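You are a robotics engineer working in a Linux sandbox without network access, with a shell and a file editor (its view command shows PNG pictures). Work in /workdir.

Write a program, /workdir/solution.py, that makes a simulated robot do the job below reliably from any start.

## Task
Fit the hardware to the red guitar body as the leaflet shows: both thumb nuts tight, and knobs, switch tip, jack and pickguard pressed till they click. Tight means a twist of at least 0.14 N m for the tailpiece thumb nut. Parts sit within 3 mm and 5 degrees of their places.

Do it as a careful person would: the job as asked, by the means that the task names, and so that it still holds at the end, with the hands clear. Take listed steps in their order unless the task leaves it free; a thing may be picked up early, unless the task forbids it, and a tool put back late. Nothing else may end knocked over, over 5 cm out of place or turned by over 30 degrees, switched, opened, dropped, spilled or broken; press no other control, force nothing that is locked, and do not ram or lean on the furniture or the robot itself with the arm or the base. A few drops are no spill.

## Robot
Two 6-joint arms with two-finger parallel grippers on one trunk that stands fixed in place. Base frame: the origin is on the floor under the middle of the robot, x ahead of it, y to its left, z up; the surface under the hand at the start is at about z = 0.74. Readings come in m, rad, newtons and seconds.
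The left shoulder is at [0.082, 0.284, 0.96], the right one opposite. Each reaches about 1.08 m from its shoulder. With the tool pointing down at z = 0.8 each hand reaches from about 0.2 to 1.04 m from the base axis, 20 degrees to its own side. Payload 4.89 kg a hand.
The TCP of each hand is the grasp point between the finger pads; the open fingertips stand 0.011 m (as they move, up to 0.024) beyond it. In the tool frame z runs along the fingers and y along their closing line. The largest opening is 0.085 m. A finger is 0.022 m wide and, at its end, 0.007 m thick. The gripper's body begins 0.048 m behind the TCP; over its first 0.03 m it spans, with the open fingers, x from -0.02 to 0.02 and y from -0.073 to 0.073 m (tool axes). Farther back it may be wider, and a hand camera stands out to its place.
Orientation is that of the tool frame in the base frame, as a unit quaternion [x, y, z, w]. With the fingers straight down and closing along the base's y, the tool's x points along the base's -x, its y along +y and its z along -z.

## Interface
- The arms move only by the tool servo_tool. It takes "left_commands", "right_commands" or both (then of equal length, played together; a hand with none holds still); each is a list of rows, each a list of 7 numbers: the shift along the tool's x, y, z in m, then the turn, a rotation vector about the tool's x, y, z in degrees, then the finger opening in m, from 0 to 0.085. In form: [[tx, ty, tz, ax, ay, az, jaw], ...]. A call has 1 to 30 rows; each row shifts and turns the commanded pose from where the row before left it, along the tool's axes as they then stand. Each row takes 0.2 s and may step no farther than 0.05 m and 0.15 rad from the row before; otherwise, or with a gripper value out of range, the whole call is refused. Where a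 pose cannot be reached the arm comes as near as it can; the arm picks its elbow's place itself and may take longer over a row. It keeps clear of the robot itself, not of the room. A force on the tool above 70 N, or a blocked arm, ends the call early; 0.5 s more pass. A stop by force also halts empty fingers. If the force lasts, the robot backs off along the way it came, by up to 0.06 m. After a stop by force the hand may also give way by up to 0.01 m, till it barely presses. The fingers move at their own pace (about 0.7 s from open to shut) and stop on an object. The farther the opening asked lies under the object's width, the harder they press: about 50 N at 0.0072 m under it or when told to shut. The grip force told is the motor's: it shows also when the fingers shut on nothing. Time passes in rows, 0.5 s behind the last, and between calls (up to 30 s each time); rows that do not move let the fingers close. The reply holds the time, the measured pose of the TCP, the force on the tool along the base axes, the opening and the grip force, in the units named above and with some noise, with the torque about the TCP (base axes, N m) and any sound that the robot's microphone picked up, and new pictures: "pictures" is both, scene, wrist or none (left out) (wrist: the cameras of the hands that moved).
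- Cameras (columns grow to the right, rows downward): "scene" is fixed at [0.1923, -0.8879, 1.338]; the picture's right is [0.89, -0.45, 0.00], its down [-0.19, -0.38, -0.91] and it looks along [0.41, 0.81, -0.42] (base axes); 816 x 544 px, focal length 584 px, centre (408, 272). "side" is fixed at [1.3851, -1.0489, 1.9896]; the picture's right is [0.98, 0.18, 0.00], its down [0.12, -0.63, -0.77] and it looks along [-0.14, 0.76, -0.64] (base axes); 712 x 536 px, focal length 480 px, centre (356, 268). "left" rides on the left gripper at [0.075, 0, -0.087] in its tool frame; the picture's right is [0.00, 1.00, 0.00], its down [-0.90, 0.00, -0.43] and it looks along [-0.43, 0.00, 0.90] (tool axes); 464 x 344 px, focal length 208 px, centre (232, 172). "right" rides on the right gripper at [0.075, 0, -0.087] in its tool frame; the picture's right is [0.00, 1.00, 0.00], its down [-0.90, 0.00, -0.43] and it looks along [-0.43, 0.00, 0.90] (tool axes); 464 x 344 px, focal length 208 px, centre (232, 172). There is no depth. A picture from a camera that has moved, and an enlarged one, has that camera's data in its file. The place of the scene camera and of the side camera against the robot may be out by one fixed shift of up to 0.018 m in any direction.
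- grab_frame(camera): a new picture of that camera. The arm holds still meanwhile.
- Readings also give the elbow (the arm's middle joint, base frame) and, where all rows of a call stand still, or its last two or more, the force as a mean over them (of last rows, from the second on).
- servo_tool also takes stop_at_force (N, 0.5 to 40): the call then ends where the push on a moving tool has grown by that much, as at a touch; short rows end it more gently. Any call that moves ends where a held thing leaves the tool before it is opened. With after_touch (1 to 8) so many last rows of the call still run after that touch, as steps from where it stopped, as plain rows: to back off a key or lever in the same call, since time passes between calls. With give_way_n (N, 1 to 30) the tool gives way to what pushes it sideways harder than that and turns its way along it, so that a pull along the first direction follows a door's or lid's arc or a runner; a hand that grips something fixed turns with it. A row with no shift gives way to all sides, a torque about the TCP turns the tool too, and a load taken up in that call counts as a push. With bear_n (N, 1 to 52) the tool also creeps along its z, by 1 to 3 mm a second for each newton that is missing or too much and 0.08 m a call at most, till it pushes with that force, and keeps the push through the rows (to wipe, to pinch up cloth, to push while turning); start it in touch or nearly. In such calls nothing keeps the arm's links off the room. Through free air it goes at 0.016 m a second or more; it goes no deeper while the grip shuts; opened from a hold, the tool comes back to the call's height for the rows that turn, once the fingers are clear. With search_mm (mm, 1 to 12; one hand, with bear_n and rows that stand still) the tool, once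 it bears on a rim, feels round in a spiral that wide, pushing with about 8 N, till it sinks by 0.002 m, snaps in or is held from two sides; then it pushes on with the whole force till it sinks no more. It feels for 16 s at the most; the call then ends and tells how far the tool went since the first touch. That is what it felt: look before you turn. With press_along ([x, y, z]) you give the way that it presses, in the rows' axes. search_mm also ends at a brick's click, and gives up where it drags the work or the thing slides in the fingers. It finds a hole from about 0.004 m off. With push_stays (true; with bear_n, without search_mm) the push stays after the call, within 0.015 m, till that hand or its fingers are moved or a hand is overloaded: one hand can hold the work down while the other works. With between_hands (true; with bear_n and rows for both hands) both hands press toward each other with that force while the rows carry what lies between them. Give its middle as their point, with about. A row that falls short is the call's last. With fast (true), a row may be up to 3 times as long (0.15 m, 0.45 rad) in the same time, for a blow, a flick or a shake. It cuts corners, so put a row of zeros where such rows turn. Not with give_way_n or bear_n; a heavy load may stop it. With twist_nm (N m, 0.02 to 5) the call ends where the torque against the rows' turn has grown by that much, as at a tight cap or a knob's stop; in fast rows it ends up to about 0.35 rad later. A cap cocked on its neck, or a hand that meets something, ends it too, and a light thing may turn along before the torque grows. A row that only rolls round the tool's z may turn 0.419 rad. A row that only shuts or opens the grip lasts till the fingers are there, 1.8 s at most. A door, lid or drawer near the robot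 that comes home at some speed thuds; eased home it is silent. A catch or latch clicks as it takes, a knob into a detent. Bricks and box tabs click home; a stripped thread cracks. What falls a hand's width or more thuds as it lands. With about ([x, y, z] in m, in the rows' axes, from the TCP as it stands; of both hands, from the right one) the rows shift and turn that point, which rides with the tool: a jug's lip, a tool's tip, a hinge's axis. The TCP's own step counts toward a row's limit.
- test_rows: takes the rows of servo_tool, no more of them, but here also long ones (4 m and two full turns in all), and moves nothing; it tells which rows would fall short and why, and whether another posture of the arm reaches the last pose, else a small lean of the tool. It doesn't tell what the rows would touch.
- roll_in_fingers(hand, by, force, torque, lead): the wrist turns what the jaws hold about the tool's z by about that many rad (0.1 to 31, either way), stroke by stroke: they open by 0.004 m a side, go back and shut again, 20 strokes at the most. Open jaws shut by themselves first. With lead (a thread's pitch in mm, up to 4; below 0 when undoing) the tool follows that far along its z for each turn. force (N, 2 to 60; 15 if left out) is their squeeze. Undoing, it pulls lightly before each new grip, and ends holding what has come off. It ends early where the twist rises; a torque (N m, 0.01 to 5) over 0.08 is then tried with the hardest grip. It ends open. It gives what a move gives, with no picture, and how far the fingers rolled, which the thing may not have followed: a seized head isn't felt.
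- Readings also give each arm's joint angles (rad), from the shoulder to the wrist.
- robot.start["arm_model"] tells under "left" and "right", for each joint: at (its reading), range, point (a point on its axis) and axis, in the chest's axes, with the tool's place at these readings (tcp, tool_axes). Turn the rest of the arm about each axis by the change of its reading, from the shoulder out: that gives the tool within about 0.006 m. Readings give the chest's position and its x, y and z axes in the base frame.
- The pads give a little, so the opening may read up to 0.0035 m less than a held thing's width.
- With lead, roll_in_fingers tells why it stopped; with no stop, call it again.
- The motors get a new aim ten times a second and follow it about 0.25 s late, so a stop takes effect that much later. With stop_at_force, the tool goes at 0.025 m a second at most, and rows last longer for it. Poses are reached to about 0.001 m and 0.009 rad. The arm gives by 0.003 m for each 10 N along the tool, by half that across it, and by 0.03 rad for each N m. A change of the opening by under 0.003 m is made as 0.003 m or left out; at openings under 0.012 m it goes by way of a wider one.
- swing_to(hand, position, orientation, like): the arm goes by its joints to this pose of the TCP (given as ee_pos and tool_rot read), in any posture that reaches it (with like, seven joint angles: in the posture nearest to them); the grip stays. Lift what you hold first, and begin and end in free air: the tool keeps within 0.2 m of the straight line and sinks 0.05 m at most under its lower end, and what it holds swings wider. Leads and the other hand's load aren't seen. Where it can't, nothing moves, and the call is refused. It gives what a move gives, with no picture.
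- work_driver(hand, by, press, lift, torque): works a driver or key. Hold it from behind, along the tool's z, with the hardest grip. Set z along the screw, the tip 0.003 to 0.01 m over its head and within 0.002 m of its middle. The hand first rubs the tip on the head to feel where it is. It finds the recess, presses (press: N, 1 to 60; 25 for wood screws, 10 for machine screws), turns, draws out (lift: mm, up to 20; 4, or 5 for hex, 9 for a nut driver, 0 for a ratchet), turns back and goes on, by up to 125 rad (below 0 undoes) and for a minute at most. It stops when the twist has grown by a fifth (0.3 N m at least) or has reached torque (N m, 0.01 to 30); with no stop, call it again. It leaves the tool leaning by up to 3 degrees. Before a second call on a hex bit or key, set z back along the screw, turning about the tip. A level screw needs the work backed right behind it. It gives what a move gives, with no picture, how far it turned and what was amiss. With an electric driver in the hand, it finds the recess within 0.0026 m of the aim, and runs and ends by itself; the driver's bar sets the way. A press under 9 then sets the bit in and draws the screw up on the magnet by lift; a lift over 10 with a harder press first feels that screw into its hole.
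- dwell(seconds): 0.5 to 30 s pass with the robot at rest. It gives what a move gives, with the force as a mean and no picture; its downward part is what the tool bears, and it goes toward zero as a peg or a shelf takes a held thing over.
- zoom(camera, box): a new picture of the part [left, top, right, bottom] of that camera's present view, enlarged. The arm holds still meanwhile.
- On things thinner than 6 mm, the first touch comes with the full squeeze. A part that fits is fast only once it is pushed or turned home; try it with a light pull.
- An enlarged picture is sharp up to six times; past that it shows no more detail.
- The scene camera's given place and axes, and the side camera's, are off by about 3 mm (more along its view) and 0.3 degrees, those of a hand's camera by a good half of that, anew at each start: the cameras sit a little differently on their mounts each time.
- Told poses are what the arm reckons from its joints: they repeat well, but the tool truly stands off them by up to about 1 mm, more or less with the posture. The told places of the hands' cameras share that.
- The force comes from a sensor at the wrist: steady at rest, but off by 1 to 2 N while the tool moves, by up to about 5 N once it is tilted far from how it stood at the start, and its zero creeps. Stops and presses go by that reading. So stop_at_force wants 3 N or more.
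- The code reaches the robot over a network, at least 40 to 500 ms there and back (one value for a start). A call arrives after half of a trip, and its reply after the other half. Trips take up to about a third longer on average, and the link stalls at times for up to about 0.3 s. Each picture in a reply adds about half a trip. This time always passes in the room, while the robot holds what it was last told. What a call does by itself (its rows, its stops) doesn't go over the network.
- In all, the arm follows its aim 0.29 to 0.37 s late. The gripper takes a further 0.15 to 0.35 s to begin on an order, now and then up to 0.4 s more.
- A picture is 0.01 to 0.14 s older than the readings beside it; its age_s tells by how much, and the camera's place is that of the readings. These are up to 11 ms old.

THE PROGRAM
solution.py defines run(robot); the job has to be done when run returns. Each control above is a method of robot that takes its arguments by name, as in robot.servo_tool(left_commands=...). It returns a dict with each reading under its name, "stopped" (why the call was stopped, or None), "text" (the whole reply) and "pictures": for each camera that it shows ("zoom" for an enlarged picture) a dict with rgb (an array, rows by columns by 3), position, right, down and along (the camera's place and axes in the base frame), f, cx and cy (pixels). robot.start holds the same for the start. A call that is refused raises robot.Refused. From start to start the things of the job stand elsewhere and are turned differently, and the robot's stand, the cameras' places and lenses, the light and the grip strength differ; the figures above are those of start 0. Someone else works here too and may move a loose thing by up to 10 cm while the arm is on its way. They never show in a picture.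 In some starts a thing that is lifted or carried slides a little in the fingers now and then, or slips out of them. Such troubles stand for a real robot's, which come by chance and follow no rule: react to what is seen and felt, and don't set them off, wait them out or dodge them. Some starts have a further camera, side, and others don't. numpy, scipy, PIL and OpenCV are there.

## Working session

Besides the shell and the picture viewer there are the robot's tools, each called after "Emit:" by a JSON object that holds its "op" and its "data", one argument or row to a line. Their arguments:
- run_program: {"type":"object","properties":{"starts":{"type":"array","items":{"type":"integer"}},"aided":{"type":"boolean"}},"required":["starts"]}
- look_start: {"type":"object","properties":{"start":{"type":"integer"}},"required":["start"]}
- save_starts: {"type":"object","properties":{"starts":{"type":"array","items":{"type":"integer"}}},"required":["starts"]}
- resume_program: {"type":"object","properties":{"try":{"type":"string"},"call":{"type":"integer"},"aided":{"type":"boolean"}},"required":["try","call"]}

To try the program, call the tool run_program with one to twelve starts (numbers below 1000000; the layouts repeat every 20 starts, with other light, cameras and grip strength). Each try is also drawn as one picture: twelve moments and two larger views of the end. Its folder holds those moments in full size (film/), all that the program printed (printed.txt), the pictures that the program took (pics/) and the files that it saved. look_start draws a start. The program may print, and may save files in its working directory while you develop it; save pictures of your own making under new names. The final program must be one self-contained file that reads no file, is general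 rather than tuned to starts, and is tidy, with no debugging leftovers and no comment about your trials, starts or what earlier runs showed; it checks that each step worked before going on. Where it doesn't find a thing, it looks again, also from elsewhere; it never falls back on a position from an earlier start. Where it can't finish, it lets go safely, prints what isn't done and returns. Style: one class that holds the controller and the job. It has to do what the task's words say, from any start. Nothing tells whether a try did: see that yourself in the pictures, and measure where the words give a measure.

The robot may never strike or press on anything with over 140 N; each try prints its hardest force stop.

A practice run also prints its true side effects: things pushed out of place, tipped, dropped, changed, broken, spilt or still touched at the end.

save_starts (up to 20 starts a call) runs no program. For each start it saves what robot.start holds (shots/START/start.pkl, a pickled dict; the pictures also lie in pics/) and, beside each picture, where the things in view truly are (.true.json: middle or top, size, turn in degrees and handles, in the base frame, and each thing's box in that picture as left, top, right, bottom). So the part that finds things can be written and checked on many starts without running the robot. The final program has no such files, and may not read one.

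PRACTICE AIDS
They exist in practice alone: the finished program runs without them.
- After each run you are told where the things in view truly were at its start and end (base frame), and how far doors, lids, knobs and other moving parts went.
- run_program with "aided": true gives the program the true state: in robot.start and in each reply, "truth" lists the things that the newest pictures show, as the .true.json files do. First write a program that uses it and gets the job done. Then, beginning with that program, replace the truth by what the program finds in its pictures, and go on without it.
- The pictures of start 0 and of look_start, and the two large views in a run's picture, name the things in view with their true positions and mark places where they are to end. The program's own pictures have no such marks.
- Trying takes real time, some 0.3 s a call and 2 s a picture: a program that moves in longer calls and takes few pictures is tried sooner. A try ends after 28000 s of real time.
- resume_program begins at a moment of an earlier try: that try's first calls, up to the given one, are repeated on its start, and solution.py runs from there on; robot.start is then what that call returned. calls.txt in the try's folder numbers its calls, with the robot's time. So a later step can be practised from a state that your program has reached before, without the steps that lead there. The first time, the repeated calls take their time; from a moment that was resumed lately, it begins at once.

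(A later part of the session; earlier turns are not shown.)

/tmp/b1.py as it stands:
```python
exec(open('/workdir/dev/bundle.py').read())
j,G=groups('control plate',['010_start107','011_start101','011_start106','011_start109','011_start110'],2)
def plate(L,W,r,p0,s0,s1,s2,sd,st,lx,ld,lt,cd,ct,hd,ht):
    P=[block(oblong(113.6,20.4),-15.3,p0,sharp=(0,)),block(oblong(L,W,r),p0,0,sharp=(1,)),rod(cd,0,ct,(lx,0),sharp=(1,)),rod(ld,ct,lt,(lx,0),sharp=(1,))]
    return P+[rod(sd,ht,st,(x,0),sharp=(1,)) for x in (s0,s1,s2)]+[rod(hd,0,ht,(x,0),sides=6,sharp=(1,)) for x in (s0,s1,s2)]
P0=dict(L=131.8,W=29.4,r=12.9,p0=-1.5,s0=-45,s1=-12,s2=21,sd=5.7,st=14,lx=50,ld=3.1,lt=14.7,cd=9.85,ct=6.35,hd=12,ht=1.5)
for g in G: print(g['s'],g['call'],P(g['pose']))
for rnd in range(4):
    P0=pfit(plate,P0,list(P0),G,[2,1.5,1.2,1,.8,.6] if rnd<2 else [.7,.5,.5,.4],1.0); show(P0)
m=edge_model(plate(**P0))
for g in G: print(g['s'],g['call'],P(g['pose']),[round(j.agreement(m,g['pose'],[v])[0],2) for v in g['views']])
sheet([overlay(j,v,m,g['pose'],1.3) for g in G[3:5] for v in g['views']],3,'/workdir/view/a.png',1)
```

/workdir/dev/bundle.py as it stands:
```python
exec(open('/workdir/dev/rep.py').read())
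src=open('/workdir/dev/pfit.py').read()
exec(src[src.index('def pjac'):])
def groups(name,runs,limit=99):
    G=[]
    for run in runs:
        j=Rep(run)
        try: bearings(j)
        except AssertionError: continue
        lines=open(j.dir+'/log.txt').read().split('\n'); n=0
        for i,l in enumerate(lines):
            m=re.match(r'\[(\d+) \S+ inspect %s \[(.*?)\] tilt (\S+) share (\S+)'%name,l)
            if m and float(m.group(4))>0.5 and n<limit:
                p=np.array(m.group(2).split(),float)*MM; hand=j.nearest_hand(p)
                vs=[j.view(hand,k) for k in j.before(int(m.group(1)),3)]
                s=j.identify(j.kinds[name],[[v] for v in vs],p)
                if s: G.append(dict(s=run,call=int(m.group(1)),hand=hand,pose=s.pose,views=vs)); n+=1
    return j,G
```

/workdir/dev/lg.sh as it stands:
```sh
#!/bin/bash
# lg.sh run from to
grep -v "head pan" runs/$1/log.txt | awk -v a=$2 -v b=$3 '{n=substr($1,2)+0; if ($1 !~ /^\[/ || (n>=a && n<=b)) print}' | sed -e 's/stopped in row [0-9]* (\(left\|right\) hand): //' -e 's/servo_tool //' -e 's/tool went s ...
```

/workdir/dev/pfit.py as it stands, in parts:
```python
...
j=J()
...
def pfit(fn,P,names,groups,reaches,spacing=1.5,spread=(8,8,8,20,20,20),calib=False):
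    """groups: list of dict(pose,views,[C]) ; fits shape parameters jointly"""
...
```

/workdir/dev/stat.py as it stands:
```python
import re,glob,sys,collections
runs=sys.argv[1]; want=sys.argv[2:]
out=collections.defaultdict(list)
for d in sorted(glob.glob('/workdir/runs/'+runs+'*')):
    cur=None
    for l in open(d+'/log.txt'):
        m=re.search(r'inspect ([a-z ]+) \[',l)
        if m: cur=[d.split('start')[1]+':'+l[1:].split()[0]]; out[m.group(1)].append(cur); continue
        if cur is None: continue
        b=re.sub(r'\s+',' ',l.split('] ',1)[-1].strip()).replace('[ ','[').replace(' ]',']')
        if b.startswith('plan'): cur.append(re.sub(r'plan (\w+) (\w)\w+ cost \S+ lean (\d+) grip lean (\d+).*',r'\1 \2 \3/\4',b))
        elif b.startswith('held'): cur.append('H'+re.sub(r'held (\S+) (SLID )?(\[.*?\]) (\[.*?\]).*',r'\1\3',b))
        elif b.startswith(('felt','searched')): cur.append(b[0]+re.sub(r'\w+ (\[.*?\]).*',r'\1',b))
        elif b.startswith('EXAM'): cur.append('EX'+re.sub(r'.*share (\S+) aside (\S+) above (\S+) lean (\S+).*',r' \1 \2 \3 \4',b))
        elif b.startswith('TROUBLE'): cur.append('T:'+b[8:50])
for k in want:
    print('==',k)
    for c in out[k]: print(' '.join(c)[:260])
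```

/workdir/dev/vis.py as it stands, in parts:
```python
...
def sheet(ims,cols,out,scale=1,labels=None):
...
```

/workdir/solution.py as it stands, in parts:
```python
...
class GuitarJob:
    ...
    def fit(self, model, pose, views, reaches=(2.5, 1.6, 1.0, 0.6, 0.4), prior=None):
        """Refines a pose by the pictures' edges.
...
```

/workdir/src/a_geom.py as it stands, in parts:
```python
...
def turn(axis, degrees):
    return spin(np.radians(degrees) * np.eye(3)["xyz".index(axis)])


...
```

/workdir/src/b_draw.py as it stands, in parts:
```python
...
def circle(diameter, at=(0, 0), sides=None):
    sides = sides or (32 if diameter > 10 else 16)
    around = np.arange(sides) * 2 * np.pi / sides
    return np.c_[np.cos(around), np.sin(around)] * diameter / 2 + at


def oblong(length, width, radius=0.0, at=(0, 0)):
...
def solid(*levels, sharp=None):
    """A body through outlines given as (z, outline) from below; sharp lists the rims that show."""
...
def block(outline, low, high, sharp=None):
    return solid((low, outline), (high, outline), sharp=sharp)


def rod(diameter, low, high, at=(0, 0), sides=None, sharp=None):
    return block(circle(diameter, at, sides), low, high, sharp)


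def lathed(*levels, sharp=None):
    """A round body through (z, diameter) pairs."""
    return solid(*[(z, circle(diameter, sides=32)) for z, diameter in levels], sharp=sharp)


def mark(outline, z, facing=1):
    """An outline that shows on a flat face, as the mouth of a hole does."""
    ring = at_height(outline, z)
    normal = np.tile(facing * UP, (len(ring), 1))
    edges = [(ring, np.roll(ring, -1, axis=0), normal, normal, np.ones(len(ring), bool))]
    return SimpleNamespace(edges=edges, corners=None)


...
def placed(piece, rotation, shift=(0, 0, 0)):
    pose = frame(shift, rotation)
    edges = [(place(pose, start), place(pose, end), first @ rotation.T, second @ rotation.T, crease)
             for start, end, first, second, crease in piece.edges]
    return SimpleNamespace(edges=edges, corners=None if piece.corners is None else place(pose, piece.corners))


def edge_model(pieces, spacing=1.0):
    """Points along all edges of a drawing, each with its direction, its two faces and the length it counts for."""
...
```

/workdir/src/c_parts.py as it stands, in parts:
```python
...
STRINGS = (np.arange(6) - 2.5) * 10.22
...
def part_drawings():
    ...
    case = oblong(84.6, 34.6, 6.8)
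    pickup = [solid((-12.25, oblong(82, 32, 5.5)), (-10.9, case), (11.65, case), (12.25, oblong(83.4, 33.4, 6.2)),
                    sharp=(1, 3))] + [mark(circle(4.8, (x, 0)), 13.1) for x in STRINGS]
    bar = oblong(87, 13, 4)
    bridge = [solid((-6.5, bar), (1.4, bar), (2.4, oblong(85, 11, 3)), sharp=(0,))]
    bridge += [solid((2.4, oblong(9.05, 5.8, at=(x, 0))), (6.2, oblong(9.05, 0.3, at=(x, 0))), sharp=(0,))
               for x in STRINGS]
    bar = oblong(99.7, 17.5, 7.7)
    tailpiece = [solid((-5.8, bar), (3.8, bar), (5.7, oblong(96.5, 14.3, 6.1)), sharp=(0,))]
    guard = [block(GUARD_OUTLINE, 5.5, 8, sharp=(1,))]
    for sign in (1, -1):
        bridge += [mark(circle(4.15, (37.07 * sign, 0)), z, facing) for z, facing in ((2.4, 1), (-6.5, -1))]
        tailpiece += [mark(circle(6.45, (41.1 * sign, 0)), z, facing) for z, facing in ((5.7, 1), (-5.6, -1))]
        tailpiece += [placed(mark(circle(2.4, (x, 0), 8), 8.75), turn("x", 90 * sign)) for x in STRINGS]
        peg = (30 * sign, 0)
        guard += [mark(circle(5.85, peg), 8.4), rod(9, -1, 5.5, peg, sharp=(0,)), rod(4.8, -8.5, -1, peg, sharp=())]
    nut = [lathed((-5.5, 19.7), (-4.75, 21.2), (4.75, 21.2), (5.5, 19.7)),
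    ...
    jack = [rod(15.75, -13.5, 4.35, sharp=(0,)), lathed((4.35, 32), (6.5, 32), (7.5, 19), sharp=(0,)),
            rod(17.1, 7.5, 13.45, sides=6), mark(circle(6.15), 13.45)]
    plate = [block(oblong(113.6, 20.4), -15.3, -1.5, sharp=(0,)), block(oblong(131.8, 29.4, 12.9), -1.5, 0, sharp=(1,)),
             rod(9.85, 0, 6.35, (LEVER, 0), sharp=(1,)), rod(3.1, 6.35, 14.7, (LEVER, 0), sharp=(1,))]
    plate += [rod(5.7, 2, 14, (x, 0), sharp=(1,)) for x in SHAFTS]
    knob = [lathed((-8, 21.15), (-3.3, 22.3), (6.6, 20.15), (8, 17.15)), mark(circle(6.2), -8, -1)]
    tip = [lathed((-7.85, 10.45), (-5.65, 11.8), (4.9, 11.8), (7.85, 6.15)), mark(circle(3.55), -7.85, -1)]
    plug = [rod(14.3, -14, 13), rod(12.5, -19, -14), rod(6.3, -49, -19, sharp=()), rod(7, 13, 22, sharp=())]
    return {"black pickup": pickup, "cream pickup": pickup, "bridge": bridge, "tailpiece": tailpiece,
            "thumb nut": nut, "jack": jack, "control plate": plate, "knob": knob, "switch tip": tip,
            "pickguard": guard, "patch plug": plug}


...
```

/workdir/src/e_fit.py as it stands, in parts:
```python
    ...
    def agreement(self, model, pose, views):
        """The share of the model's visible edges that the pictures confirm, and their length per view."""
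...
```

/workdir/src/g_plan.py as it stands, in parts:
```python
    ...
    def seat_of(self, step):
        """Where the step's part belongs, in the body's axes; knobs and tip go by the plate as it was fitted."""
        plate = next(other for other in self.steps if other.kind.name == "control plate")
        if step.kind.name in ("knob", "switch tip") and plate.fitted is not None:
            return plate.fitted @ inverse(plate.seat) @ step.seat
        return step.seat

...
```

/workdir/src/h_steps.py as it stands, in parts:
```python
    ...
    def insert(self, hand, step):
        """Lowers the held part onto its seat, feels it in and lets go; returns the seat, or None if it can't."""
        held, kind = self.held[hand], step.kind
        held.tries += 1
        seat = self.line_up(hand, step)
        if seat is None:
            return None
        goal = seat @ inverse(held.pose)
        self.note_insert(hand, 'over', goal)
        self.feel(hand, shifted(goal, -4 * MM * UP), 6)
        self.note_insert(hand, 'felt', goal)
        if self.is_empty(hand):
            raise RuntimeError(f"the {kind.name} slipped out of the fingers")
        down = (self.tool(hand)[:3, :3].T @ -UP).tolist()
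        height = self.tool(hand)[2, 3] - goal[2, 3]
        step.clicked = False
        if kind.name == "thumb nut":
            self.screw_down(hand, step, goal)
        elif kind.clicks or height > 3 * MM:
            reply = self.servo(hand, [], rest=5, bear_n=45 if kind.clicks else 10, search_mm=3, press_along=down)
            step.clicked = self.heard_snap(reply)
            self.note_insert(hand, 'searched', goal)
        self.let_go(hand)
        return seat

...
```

View /workdir/view/a.png

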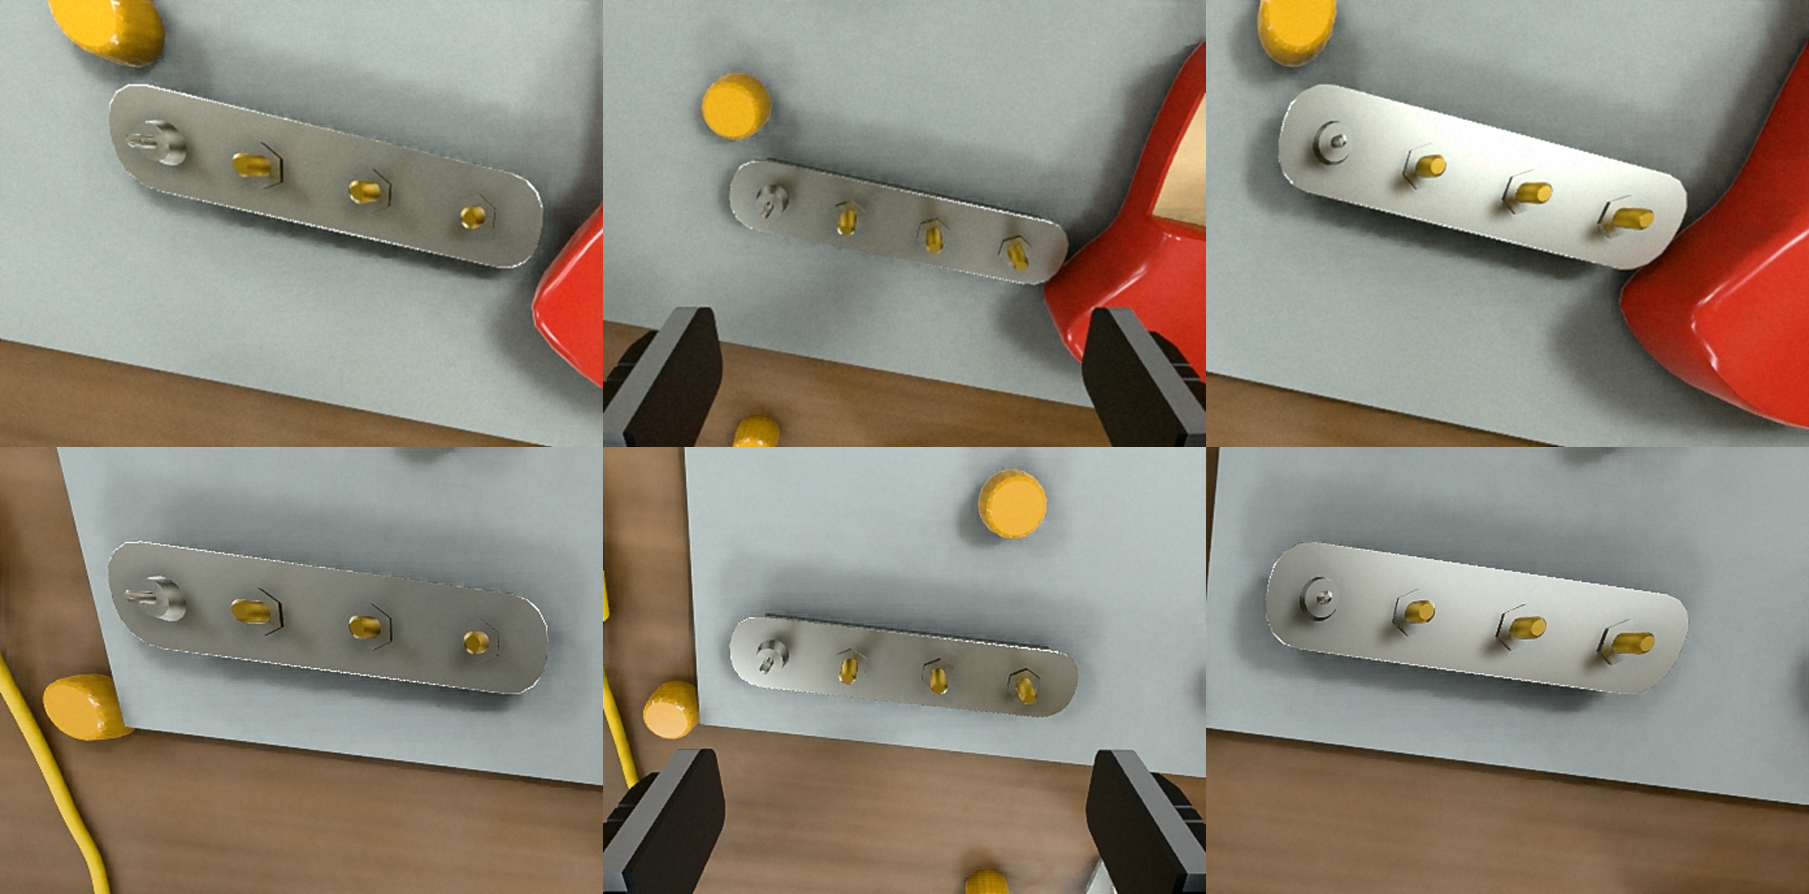

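```bash
cd /workdir; sed -i "s/'010_start107',//" /tmp/b1.py; OMP_NUM_THREADS=1 python3 /tmp/b1.py
```

```text
011_start101 395 [ 830.  -325.5  764.6] [ -0.2  -0.  -90.3]
011_start106 427 [ 849.9 -347.7  765.6] [ -0.2   0.1 -72.6]
011_start109 479 [ 931.3 -255.6  764.6] [ -12.8    6.4 -124. ]
011_start110 567 [ 829.3 -325.4  764.4] [ -0.2   0.1 -90. ]
011_start110 618 [ 788.6 -256.6  764.9] [  0.1   0.2 -89.9]
{'L': 132.27, 'W': 29.45, 'r': 12.41, 'p0': -0.1, 's0': -44.97, 's1': -11.89, 's2': 21.11, 'sd': 5.55, 'st': 13.13, 'lx': 49.88, 'ld': 3.14, 'lt': 13.92, 'cd': 9.84, 'ct': 6.48, 'hd': 12.3, 'ht': 2.18}
{'L': 132.25, 'W': 29.45, 'r': 12.36, 'p0': -0.09, 's0': -44.94, 's1': -11.88, 's2': 21.07, 'sd': 5.63, 'st': 12.23, 'lx': 49.84, 'ld': 3.16, 'lt': 13.37, 'cd': 9.92, 'ct': 6.54, 'hd': 12.53, 'ht': 2.37}
{'L': 132.24, 'W': 29.46, 'r': 12.33, 'p0': -0.07, 's0': -44.94, 's1': -11.88, 's2': 21.03, 'sd': 5.67, 'st': 12.13, 'lx': 49.85, 'ld': 3.22, 'lt': 13.38, 'cd': 9.88, 'ct': 6.49, 'hd': 12.61, 'ht': 2.5}
{'L': 132.24, 'W': 29.46, 'r': 12.31, 'p0': -0.07, 's0': -44.93, 's1': -11.88, 's2': 21.02, 'sd': 5.68, 'st': 12.07, 'lx': 49.86, 'ld': 3.23, 'lt': 13.42, 'cd': 9.86, 'ct': 6.49, 'hd': 12.65, 'ht': 2.55}
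011_start101 395 [ 830.  -325.4  764.3] [ -0.5  -0.1 -90.2] [np.float64(0.35), np.float64(0.63), np.float64(0.49)]
011_start106 427 [ 850.  -347.7  765.3] [ -0.6   0.3 -72.6] [np.float64(0.46), np.float64(0.67), np.float64(0.48)]
011_start109 479 [ 931.3 -255.6  764.4] [ -12.7    5.8 -124.1] [np.float64(0.6), np.float64(0.58), np.float64(0.46)]
011_start110 567 [ 829.3 -325.3  763.9] [ -0.6   0.3 -90. ] [np.float64(0.4), np.float64(0.63), np.float64(0.51)]
011_start110 618 [ 788.6 -256.6  764.4] [  0.1  -0.1 -89.9] [np.float64(0.47), np.float64(0.57), np.float64(0.54)]
```

View /workdir/view/a.png

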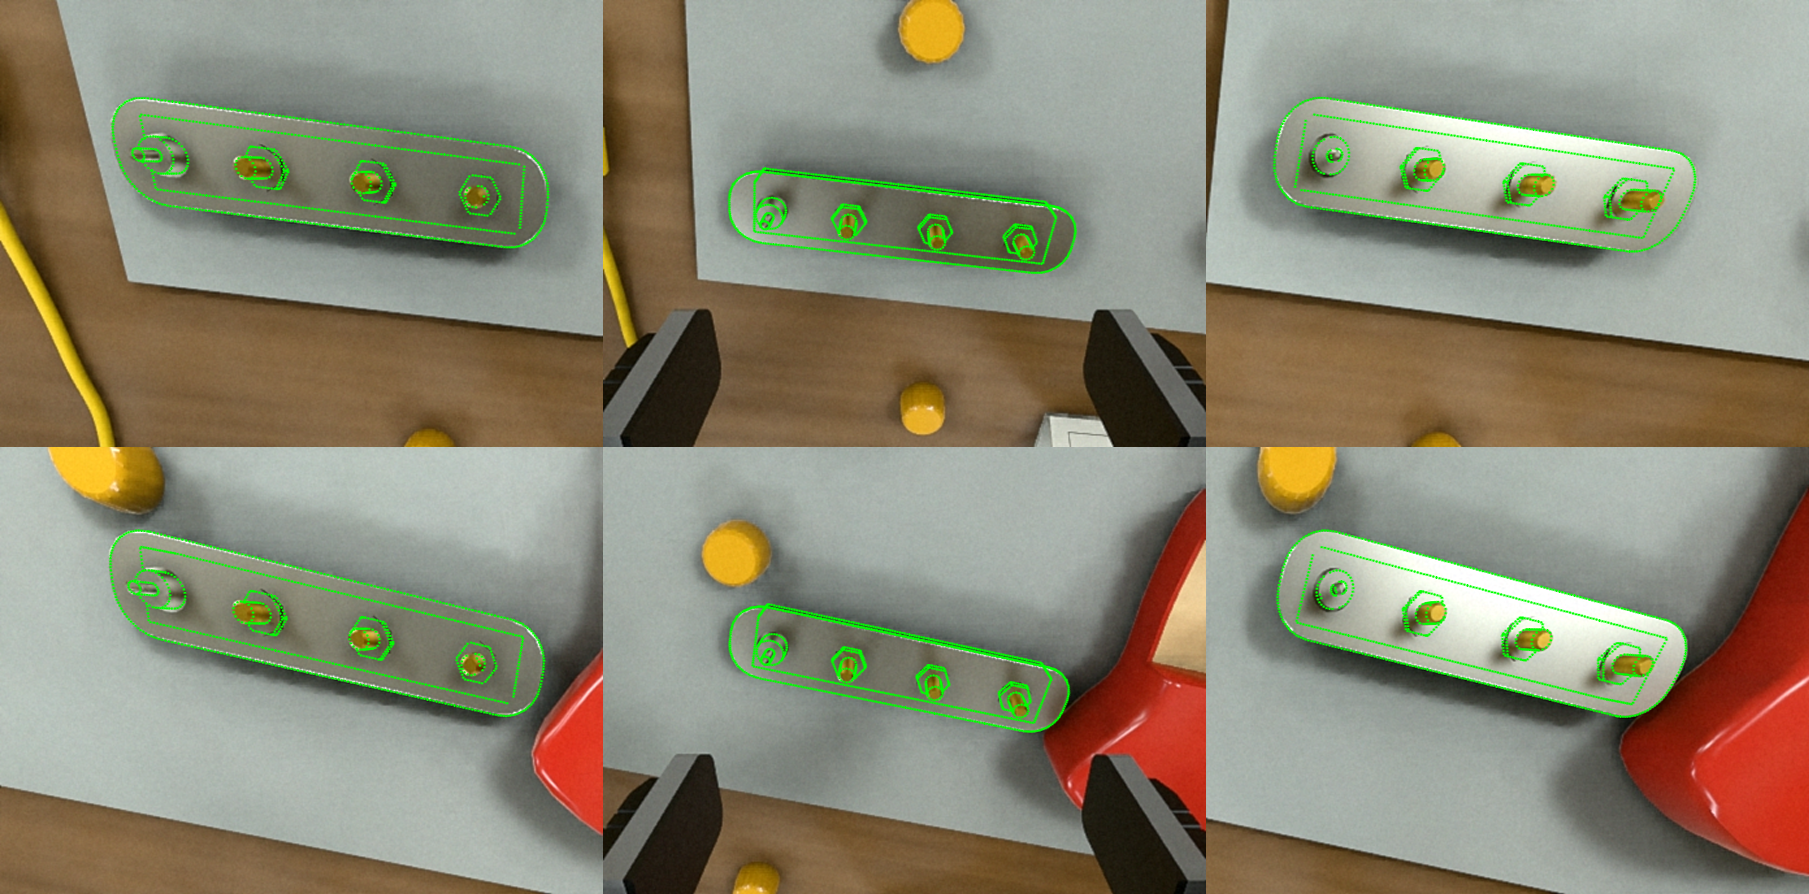

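```bash
cd /workdir; cat > /tmp/b2.py <<'E'
exec(open('/workdir/dev/bundle.py').read())
def plate(L,W,r,p0,s0,s1,s2,sd,st,lx,ld,lt,cd,ct,bl,bw,lo):
    P=[block(oblong(bl,bw),lo,p0,sharp=(0,)),block(oblong(L,W,r),p0,0,sharp=(1,)),rod(cd,0,ct,(lx,0),sharp=(1,)),rod(ld,ct,lt,(lx,0),sharp=(1,))]
    return P+[rod(sd,2.4,st,(x,0),sharp=(1,)) for x in (s0,s1,s2)]
def pickup(L,W,r,l1,h1,pd,pp,pz):
    case=oblong(L,W,r)
    return [solid((-12.25,oblong(82,32,5.5)),(l1,case),(h1,case),(12.25,oblong(L-1.2,W-1.2,r-0.6)),sharp=(1,3))]+[mark(circle(pd,((k-2.5)*pp,0)),pz) for k in range(6)]
def bridge(L,W,r,lo,h1,hd,hx,sl,sw,sh,sp):
    bar=oblong(L,W,r); P=[solid((lo,bar),(h1,bar),(2.4,oblong(L-2,W-2,r-1)),sharp=(0,))]
    P+=[solid((2.4,oblong(sl,sw,at=((k-2.5)*sp,0))),(sh,oblong(sl,0.3,at=((k-2.5)*sp,0))),sharp=(0,)) for k in range(6)]
    return P+[mark(circle(hd,(s*hx,0)),2.4) for s in (1,-1)]
def tail(L,W,r,lo,h1,tl,tw,hd,hx,sz):
    bar=oblong(L,W,r); P=[solid((lo,bar),(h1,bar),(5.7,oblong(tl,tw,6.1)),sharp=(0,))]
    for s in (1,-1): P+=[mark(circle(hd,(s*hx,0)),5.7)]+[placed(mark(circle(2.4,(x,s*sz),8),W/2),turn('x',90*s)) for x in STRINGS]
    return P
def nut(D,d,lo,l1,h1,hd): return [lathed((lo,d),(l1,D),(h1,D),(5.5,d)),mark(circle(hd),5.5)]
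def jack(sd,lo,fd,f0,f1,hd,hi,od): return [rod(sd,lo,f0,sharp=(0,)),lathed((f0,fd),(f1,fd),(7.5,19),sharp=(0,)),rod(hd,7.5,hi,sides=6),mark(circle(od),hi)]
def knob(d0,d1,d2,d3,z0,z1,z2): return [lathed((z0,d0),(z1,d1),(z2,d2),(8,d3)),mark(circle(6.2),z0,-1)]
def tip(d0,d1,d2,z1,z2,z3): return [lathed((-7.85,d0),(z1,d1),(z2,d1),(z3,d2)),mark(circle(3.55),-7.85,-1)]
SP={'control plate':(plate,dict(L=132,W=29.4,r=12.4,p0=-1.2,s0=-45,s1=-12,s2=21,sd=5.7,st=12.1,lx=50,ld=3.2,lt=13.4,cd=9.85,ct=6.4,bl=113.6,bw=20.4,lo=-15.3),['p0']),
'black pickup':(pickup,dict(L=84.6,W=34.6,r=6.8,l1=-10.9,h1=11.65,pd=4.8,pp=10.22,pz=13.1),[]),
'bridge':(bridge,dict(L=87,W=13,r=4,lo=-6.5,h1=1.4,hd=4.15,hx=37.07,sl=9.05,sw=5.8,sh=6.2,sp=10.22),[]),
'tailpiece':(tail,dict(L=99.7,W=17.5,r=7.7,lo=-5.8,h1=3.8,tl=96.5,tw=14.3,hd=6.45,hx=41.1,sz=0.),[]),
'thumb nut':(nut,dict(D=21.2,d=19.7,lo=-5.5,l1=-4.75,h1=4.75,hd=6.55),[]),
'jack':(jack,dict(sd=15.75,lo=-13.5,fd=32,f0=4.35,f1=6.5,hd=17.1,hi=13.45,od=6.15),[]),
'knob':(knob,dict(d0=21.15,d1=22.3,d2=20.15,d3=17.15,z0=-8,z1=-3.3,z2=6.6),[]),
'switch tip':(tip,dict(d0=10.45,d1=11.8,d2=6.15,z1=-5.65,z2=4.9,z3=7.85),[])}
runs=['011_start101','011_start106','011_start109','011_start110','011_start103','011_start105']
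for name in sys.argv[1:]:
    fn,P0,fixed=SP[name]; j,G=groups(name,runs,2)
    def sc(P):
        m=edge_model(fn(**P)); return np.mean([j.agreement(m,j.fit(m,g['pose'],g['views'],(1,.6,.4)),g['views'])[0] for g in G])
    a=sc(P0); Q=dict(P0)
    for rnd in range(4): Q=pfit(fn,Q,[k for k in Q if k not in fixed],G,[1.5,1.2,1,.8,.6] if rnd<2 else [.7,.5,.5,.4],1.0)
    print(name,len(G),'share %.3f -> %.3f'%(a,sc(Q)),' '.join('%s %.2f(%+.2f)'%(k,Q[k],Q[k]-P0[k]) for k in Q),flush=True)
E
export OMP_NUM_THREADS=1; (python3 /tmp/b2.py 'control plate' 'black pickup' bridge tailpiece > /tmp/a.txt 2>&1 &  python3 /tmp/b2.py 'thumb nut' jack knob 'switch tip' > /tmp/b.txt 2>&1; wait); cat /tmp/a.txt /tmp/b.txt
```

```text
control plate 5 share 0.732 -> 0.736 L 132.12(+0.12) W 29.28(-0.12) r 12.30(-0.10) p0 -1.20(+0.00) s0 -45.02(-0.02) s1 -11.97(+0.03) s2 20.97(-0.03) sd 5.72(+0.02) st 11.52(-0.58) lx 49.84(-0.16) ld 3.22(+0.02) lt 12.97(-0.43) cd 9.71(-0.14) ct 6.22(-0.18) bl 112.23(-1.37) bw 21.46(+1.06) lo -14.59(+0.71)
black pickup 7 share 0.699 -> 0.786 L 84.37(-0.23) W 34.43(-0.17) r 6.64(-0.16) l1 -10.35(+0.55) h1 9.78(-1.87) pd 5.33(+0.53) pp 10.20(-0.02) pz 13.19(+0.09)
bridge 5 share 0.734 -> 0.740 L 86.67(-0.33) W 12.45(-0.55) r 3.73(-0.27) lo -7.57(-1.07) h1 2.38(+0.98) hd 4.07(-0.08) hx 37.02(-0.05) sl 8.97(-0.08) sw 5.79(-0.01) sh 5.96(-0.24) sp 10.22(+0.00)
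tailpiece 6 share 0.633 -> 0.686 L 99.27(-0.43) W 17.45(-0.05) r 7.92(+0.22) lo -4.16(+1.64) h1 4.28(+0.48) tl 96.50(+0.00) tw 14.30(+0.00) hd 6.34(-0.11) hx 40.98(-0.12) sz -0.60(-0.60)
thumb nut 9 share 0.651 -> 0.660 D 21.12(-0.08) d 19.74(+0.04) lo -5.66(-0.16) l1 -4.78(-0.03) h1 4.55(-0.20) hd 6.56(+0.01)
jack 5 share 0.729 -> 0.778 sd 15.83(+0.08) lo -12.84(+0.66) fd 32.16(+0.16) f0 6.33(+1.98) f1 6.30(-0.20) hd 17.11(+0.01) hi 13.39(-0.06) od 6.28(+0.13)
knob 8 share 0.663 -> 0.697 d0 22.13(+0.98) d1 22.40(+0.10) d2 20.19(+0.04) d3 17.13(-0.02) z0 -7.21(+0.79) z1 -1.40(+1.90) z2 6.42(-0.18)
switch tip 3 share 0.826 -> 0.826 d0 10.38(-0.07) d1 11.78(-0.02) d2 6.15(-0.00) z1 -5.57(+0.08) z2 4.89(-0.01) z3 7.85(-0.00)
```

```bash
cd /workdir; python3 dev/stat.py 011 'black pickup' 'cream pickup' bridge tailpiece 'thumb nut' knob | grep -v '^112' | cut -c1-200
```

```text
== black pickup
101:73 seat l 0/0 H0.77[-0.1 -0.2 0.2] H0.75[-0.1 -0. 0.2] f[-0. -0.3 0.4] EX 0.75 0.4 -0.5 0.5
103:73 seat l 1/0 H0.72[0.5 -0. -0.] H0.74[-0.1 -0.2 0.5] f[0.4 0. -0.5] EX 0.80 0.3 -0.3 0.8
105:73 seat l 1/0 H0.75[0.7 0.1 0.1] H0.72[0.1 -0.2 0.2] f[0.2 0. 0.1] EX 0.77 0.1 -0.1 1.5
106:73 seat l 14/0 H0.77[1. 0. 0.] H0.77[-0.2 -0.1 0.6] H0.75[-0. -0. 0.1] f[0.4 -0.2 -0.4] EX 0.77 0.5 -0.1 0.9
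108:73 seat l 1/0 H0.79[-0.2 -0.2 0.2] H0.78[-0.1 -0. -0.] f[0.4 -0.3 -0.1] EX 0.75 0.3 -0.5 0.5
109:73 seat l 2/0 H0.68[0.2 -0.2 0.2] T:the left hand was stopped: stopped in row 
109:124 seat l 1/0 H0.64[0.2 -0.1 -0.] H0.69[0.3 -0.1 0.1] f[0.3 0.3 0.6] EX 0.71 0.2 -0.7 0.5
110:73 seat l 1/0 H0.76[0.1 -0. 0.] H0.73[0. -0.1 0.3] f[0.4 0.2 0.4] EX 0.74 0.5 -0.5 0.9
== cream pickup
101:115 seat l 0/0 H0.78[-0.6 0. -0.2] H0.77[0.1 -0.1 0.1] f[0.1 0.4 0.6] EX 0.71 0.1 0.1 1.1
103:115 T:no way found to take the cream pickup
103:121 T:no way found to take the cream pickup
103:127 T:no way found to take the cream pickup
103:133 T:no way found to take the cream pickup
103:139 T:no way found to take the cream pickup
103:145 T:no way found to take the cream pickup
103:151 T:no way found to take the cream pickup
103:157 T:no way found to take the cream pickup
103:163 T:no way found to take the cream pickup
103:169 T:no way found to take the cream pickup
103:175 T:no way found to take the cream pickup
103:181 T:no way found to take the cream pickup
103:187 T:no way found to take the cream pickup
103:193 T:no way found to take the cream pickup
105:115 seat l 1/0 H0.76[-0.6 0.2 -0.3] H0.77[0.1 0.1 0.1] f[-0.3 0.3 -0.1] EX 0.77 0.2 0.0 1.2
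106:123 seat l 0/0 H0.79[-0.2 0. 0.2] H0.80[0.1 0.1 -0.1] f[0.3 -0.1 0.5] EX 0.79 0.4 -0.3 0.8
108:115 seat l 0/0 H0.81[-1.1 -0.1 -0.7] H0.79[0. 0.1 0.2] f[0.5 -0.1 0.8] EX 0.75 0.3 -0.1 0.9
109:166 seat l 1/0 H0.75[-0.3 0.1 0.2] H0.75[0.2 0.1 -0.3] f[0. -0. 0.6] EX 0.74 0.3 0.2 1.6
110:115 seat l 1/0 H0.79[-0.2 0.1 0.5] H0.77[0.1 0. 1.7] H0.77[-0.1 -0. 0.3] f[0.7 -0.5 0.1] EX 0.76 0.8 -0.0 1.5
== bridge
101:158 seat r 19/0 H0.72[-1.3 -0. -0.3] H0.84[-0.1 -0. -0.5] H0.84[0. -0. -0.1] f[-0.1 -0.2 0.6] EX 0.80 0.1 0.1 0.9
105:157 seat l 2/0 H0.78[-0.1 0.1 -0.3] H0.84[-0.2 -0.1 0.3] f[-0.4 0.4 0.5] EX 0.77 0.1 0.6 0.6
106:165 seat l 2/0 H0.82[-0.3 -0. -0.1] H0.84[-0.1 -0. 0.2] f[-0.3 -0.3 0.5] EX 0.82 0.2 0.4 0.1
108:157 upright l 15/90 H0.76[-0.8 1.4 4.6] H0.80[0.6 -0. -4.4] H0.77[0. 0. -0.1]
108:193 upright l 45/90 H0.75[-3.1 0.2 2.8] H0.79[0. -0. 0.]
108:224 T:no room for the fingers round the bridge
108:230 T:no room for the fingers round the bridge
108:236 T:no room for the fingers round the bridge
108:242 T:no room for the fingers round the bridge
108:248 T:no room for the fingers round the bridge
108:254 T:no room for the fingers round the bridge
108:260 T:no room for the fingers round the bridge
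108:266 T:no room for the fingers round the bridge
108:272 T:no room for the fingers round the bridge
108:278 T:no room for the fingers round the bridge
108:284 T:no room for the fingers round the bridge
108:290 T:no room for the fingers round the bridge
109:207 seat l 0/0 H0.75[-1.1 0.2 -0.3] H0.77[-0.1 -0.1 -0.1] f[-0.6 0.3 0.7] EX 0.72 0.2 0.3 0.2
110:165 seat l 1/0 H0.79[-0.3 -0.2 0.1] H0.83[0.1 0. -0.2] f[-0.2 -0.2 0.2] EX 0.73 0.2 0.2 0.9
== tailpiece
101:209 seat l 1/0 H0.71[-0.1 0.1 0.2] H0.80[-0.3 -0.2 0.4] H0.79[-0.1 0. 0.1] f[-0.2 0.1 -1.2] EX 0.63 0.8 -0.2 0.3
105:199 seat l 0/0 H0.76[-0.5 0. 0.4] H0.76[-0.1 -0. 0.1] f[0.7 -0.3 -0.3] EX 0.62 0.5 0.8 1.4
106:207 seat l 8/0 H0.76[-0.7 -0. -0.4] H0.80[-0. -0.1 0.1] f[0.4 0.1 -1.4] EX 0.60 0.4 0.4 1.7
109:249 seat l 12/0 H0.62[-1.1 0.4 0.3] T:the left hand was stopped: stopped in row 
109:300 seat l 10/0 H0.66[-0.9 0.4 -0.] H0.69[-0.2 -0.2 0.2] f[-0.7 0.2 18.5] s[0.2 0.2 -2.3] EX 0.56 0.8 -0.2 1.0
110:207 seat l 6/0 H0.74[0.6 -0.1 0.3] H0.78[-0.1 -0.1 0.1] f[-0.2 -0.4 -1.] EX 0.62 0.9 0.1 0.8
== thumb nut
101:259 seat l 1/0 H0.93[-0.1 -0. -0.1] H0.92[-0. 0. 0.] f[0.3 0.2 5.4] EX 0.60 0.3 -1.2 1.7
101:305 seat l 33/180 H0.82[0. -0. -0.2] H0.93[0. -0. 0.] f[-0.5 0.1 5.4] EX 0.55 0.1 -0.7 1.8
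105:241 seat l 0/0 H0.87[0.7 0. 0.3] H0.90[-0.1 0. 0.2] f[0.1 -0. 5.5] EX 0.78 0.1 -0.4 0.5
105:315 T:the thumb nut is not where it was expected
105:349 T:the thumb nut is not where it was expected
105:384 T:the thumb nut is not where it was expected
105:418 T:the thumb nut is not where it was expected
105:453 T:the thumb nut is not where it was expected
105:487 T:the thumb nut is not where it was expected
105:579 T:the thumb nut is not where it was expected
106:248 seat l 0/180 H0.91[-0.1 -0. -0.2] H0.95[-0. 0. 0.1] f[-0.1 0.4 5.5] EX 0.74 0.2 0.0 0.8
106:294 seat l 0/0 T:the thumb nut is no longer where it was
106:303 T:the thumb nut is not where it was expected
106:337 seat l 0/0 H0.83[-0.1 -0. -0.1] H0.96[-0. 0. 0.] f[-0.3 0. 5.6] EX 0.67 0.2 -0.6 2.0
109:343 seat l 1/180 H0.91[-0.3 0. -0.3] H0.91[-0. 0. 0.] f[0.6 -0.1 5.2] EX 0.64 0.2 -0.4 1.3
109:389 seat l 0/0 H0.83[-0.4 0. 0.1] H0.90[-0.2 -0. 0.2] f[-0.4 0.2 5.9] EX 0.58 0.2 -0.4 0.8
110:249 seat l 0/0 H0.86[0.4 0. 0.1] H0.90[-0.1 0. 0.1] f[-0.3 0.4 5.7] EX 0.70 0.2 -0.8 0.5
110:295 seat l 0/0 H0.81[-0.1 0. -0.1] T:the left hand was stopped: stopped in row 
110:346 seat l 0/0 H0.78[0.8 0. 0.5] H0.92[-0.1 -0. 0.1] f[-0.4 -0. 5.5] EX 0.64 0.1 -0.6 0.2
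== knob
101:438 seat r 0/0 H0.81[-0.4 -0.1 -0.] H0.79[0.1 0. 0.] f[-0. -0.2 1.7] s[1.3 1.4 0.5] EX 0.72 0.3 0.4 0.4
101:481 seat r 16/15 H0.87[-0.6 0. -0.2] H0.84[0.1 -0. -0.2] f[-0. 0.4 2.] s[-0. -0.4 -1.] EX 0.68 0.4 0.5 0.5
101:552 T:the knob is not where it was expected
101:586 seat r 1/0 H0.77[-1.5 -0.1 -0.4] H0.81[-0. 0. 0.] f[-0.2 -0.3 2.3] s[0.4 1.2 0.3] EX 0.71 0.5 0.1 0.3
106:470 seat r 15/15 H0.79[0.4 0. 0.4] H0.83[-0. -0. -0.] f[0.5 0.9 11.4] s[-0.6 -1.6 -6.9] EX 0.71 0.1 -0.0 0.7
106:514 seat l 1/0 H0.82[-0.4 0. -0.4] T:the body is not where it was expected T:the body is not where it was expected T:no place found to set the knob down T:no place found to set the knob down T:no 
109:522 seat r 1/0 H0.76[-1.2 -0.1 -0.2] H0.77[0.1 0. 0.] f[0.2 0.3 1.5] s[0.5 -0.1 -1.1] EX 0.61 0.5 0.6 1.6
109:565 seat r 1/0 H0.76[-0.3 0. -0.] H0.76[0. -0. 0.2] f[0.9 0.4 1.1] s[1.5 1.9 -0.6] EX 0.63 0.3 0.5 0.5
109:608 seat r 1/0 H0.75[-0.4 -0.1 -0.1] H0.76[0.1 0. -0.3] f[0.5 0.6 2.1] s[0.8 -0.3 -0.4] EX 0.66 0.8 0.3 1.0
110:757 seat r 1/0 H0.81[-0.2 0. 0.1] H0.77[0.1 0. -0.] f[0.4 0.2 11.] s[-0.4 -0.3 -1.8] EX 0.70 0.1 -0.2 0.2
110:800 seat r 1/0 H0.76[0.5 0. 0.1] H0.79[0. -0. 0.] f[-0.1 0. 10.6] s[-0.4 -1.2 -2.7] EX 0.72 0.2 0.3 0.8
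110:844 T:the knob is not where it was expected
110:907 seat r 1/0 T:the knob is no longer where it was
110:916 T:the knob is not where it was expected
110:950 seat r 1/0 H0.79[-0.2 -0.1 0.1] H0.77[0.2 -0. -0.2] f[0.6 -0.1 11.2] s[-0.6 -1.3 -5.6] EX 0.68 0.4 0.2 1.1
```

```bash
cd /workdir; python3 - <<'E'
import sys; sys.path.insert(0,'/workdir/dev')
from vis import *
fs=[sorted(glob.glob('/workdir/runs/011_start%d/o*%s*'%(s,k)))[0] for k in ('exam_switch','held_switch') for s in (101,109,110)]
sheet([cv2.imread(f)[...,::-1] for f in fs],3,'/workdir/view/a.png',0.85,[f[-45:] for f in fs])
E
dev/lg.sh 011_start109 645 700
```

```text
[645 1321s] EXAM knob ok share 0.66 aside 0.8 above 0.3 lean 1.0 clicked | truth d [-0.1 -0.9  0.8] tilt 0
[651 1329s] inspect switch tip [587.2 -99.4 746.2] tilt 89.8 share 0.83 rating 0.50 gap -0.7 | truth d [ 0.2 -0.4  0.2] tilt 90
[651 1329s] plan seat right cost 10.0 lean 45 grip lean 45 width 11.8 spread 26.0 in hand [ 6.   0.  22.9] [  0. 135.   0.] t 0
[666 1356s]   held 0.75 SLID [-3.3  0.   4.2] [-0.2 -0.5 -0.2] w 11.0 last 0.78
[673 1369s]   body 0.69 [-1.   2.   1.1] [ 0.  -0.   0.1]
[674 1369s]   held 0.67  [ 0.2 -0.1 -0. ] [-0.   0.7 -0.1] w 11.0 last 0.78
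[678 1376s]     over [ 0.2 -0.3 12.1] F [-5.2 -0.8  0.8] w 11.0
[679 1380s]     felt [-0.7  0.3  3.6] F [-5.3 -0.4  2.3] w 11.0
[680 1386s]   > the right : [-0.0008, -0.0008, -0.0126] | heard: snap | it sank and bears again, or is held from two sides
[680 1386s]     searched [-1.5 -0.7 -9.1] F [-6.5 -0.7  6.4] w 11.0
[688 1399s] EXAM switch tip NONE share 0.32 aside 0.6 above 1.5 lean 1.9 clicked | truth d [0.7 0.1 1.9] tilt 2
[688 1399s] TROUBLE the switch tip does not sit right
  File "solution.py", line 1845, in run
    try: j.work()
         ~~~~~~^^
  File "solution.py", line 1776, in work
    self.carry_out(step)
    ~~~~~~~~~~~~~~^^^^^^
  File "solution.py", line 1760, in carry_out
    self.advance(step)
    ~~~~~~~~~~~~^^^^^^
  File "solution.py", line 1735, in advance
    part = self.choose_part(step)
  File "solution.py", line 1432, in choose_part
    raise LookupError(f"no {step.kind.name} was found")
LookupError: no switch tip was found
```

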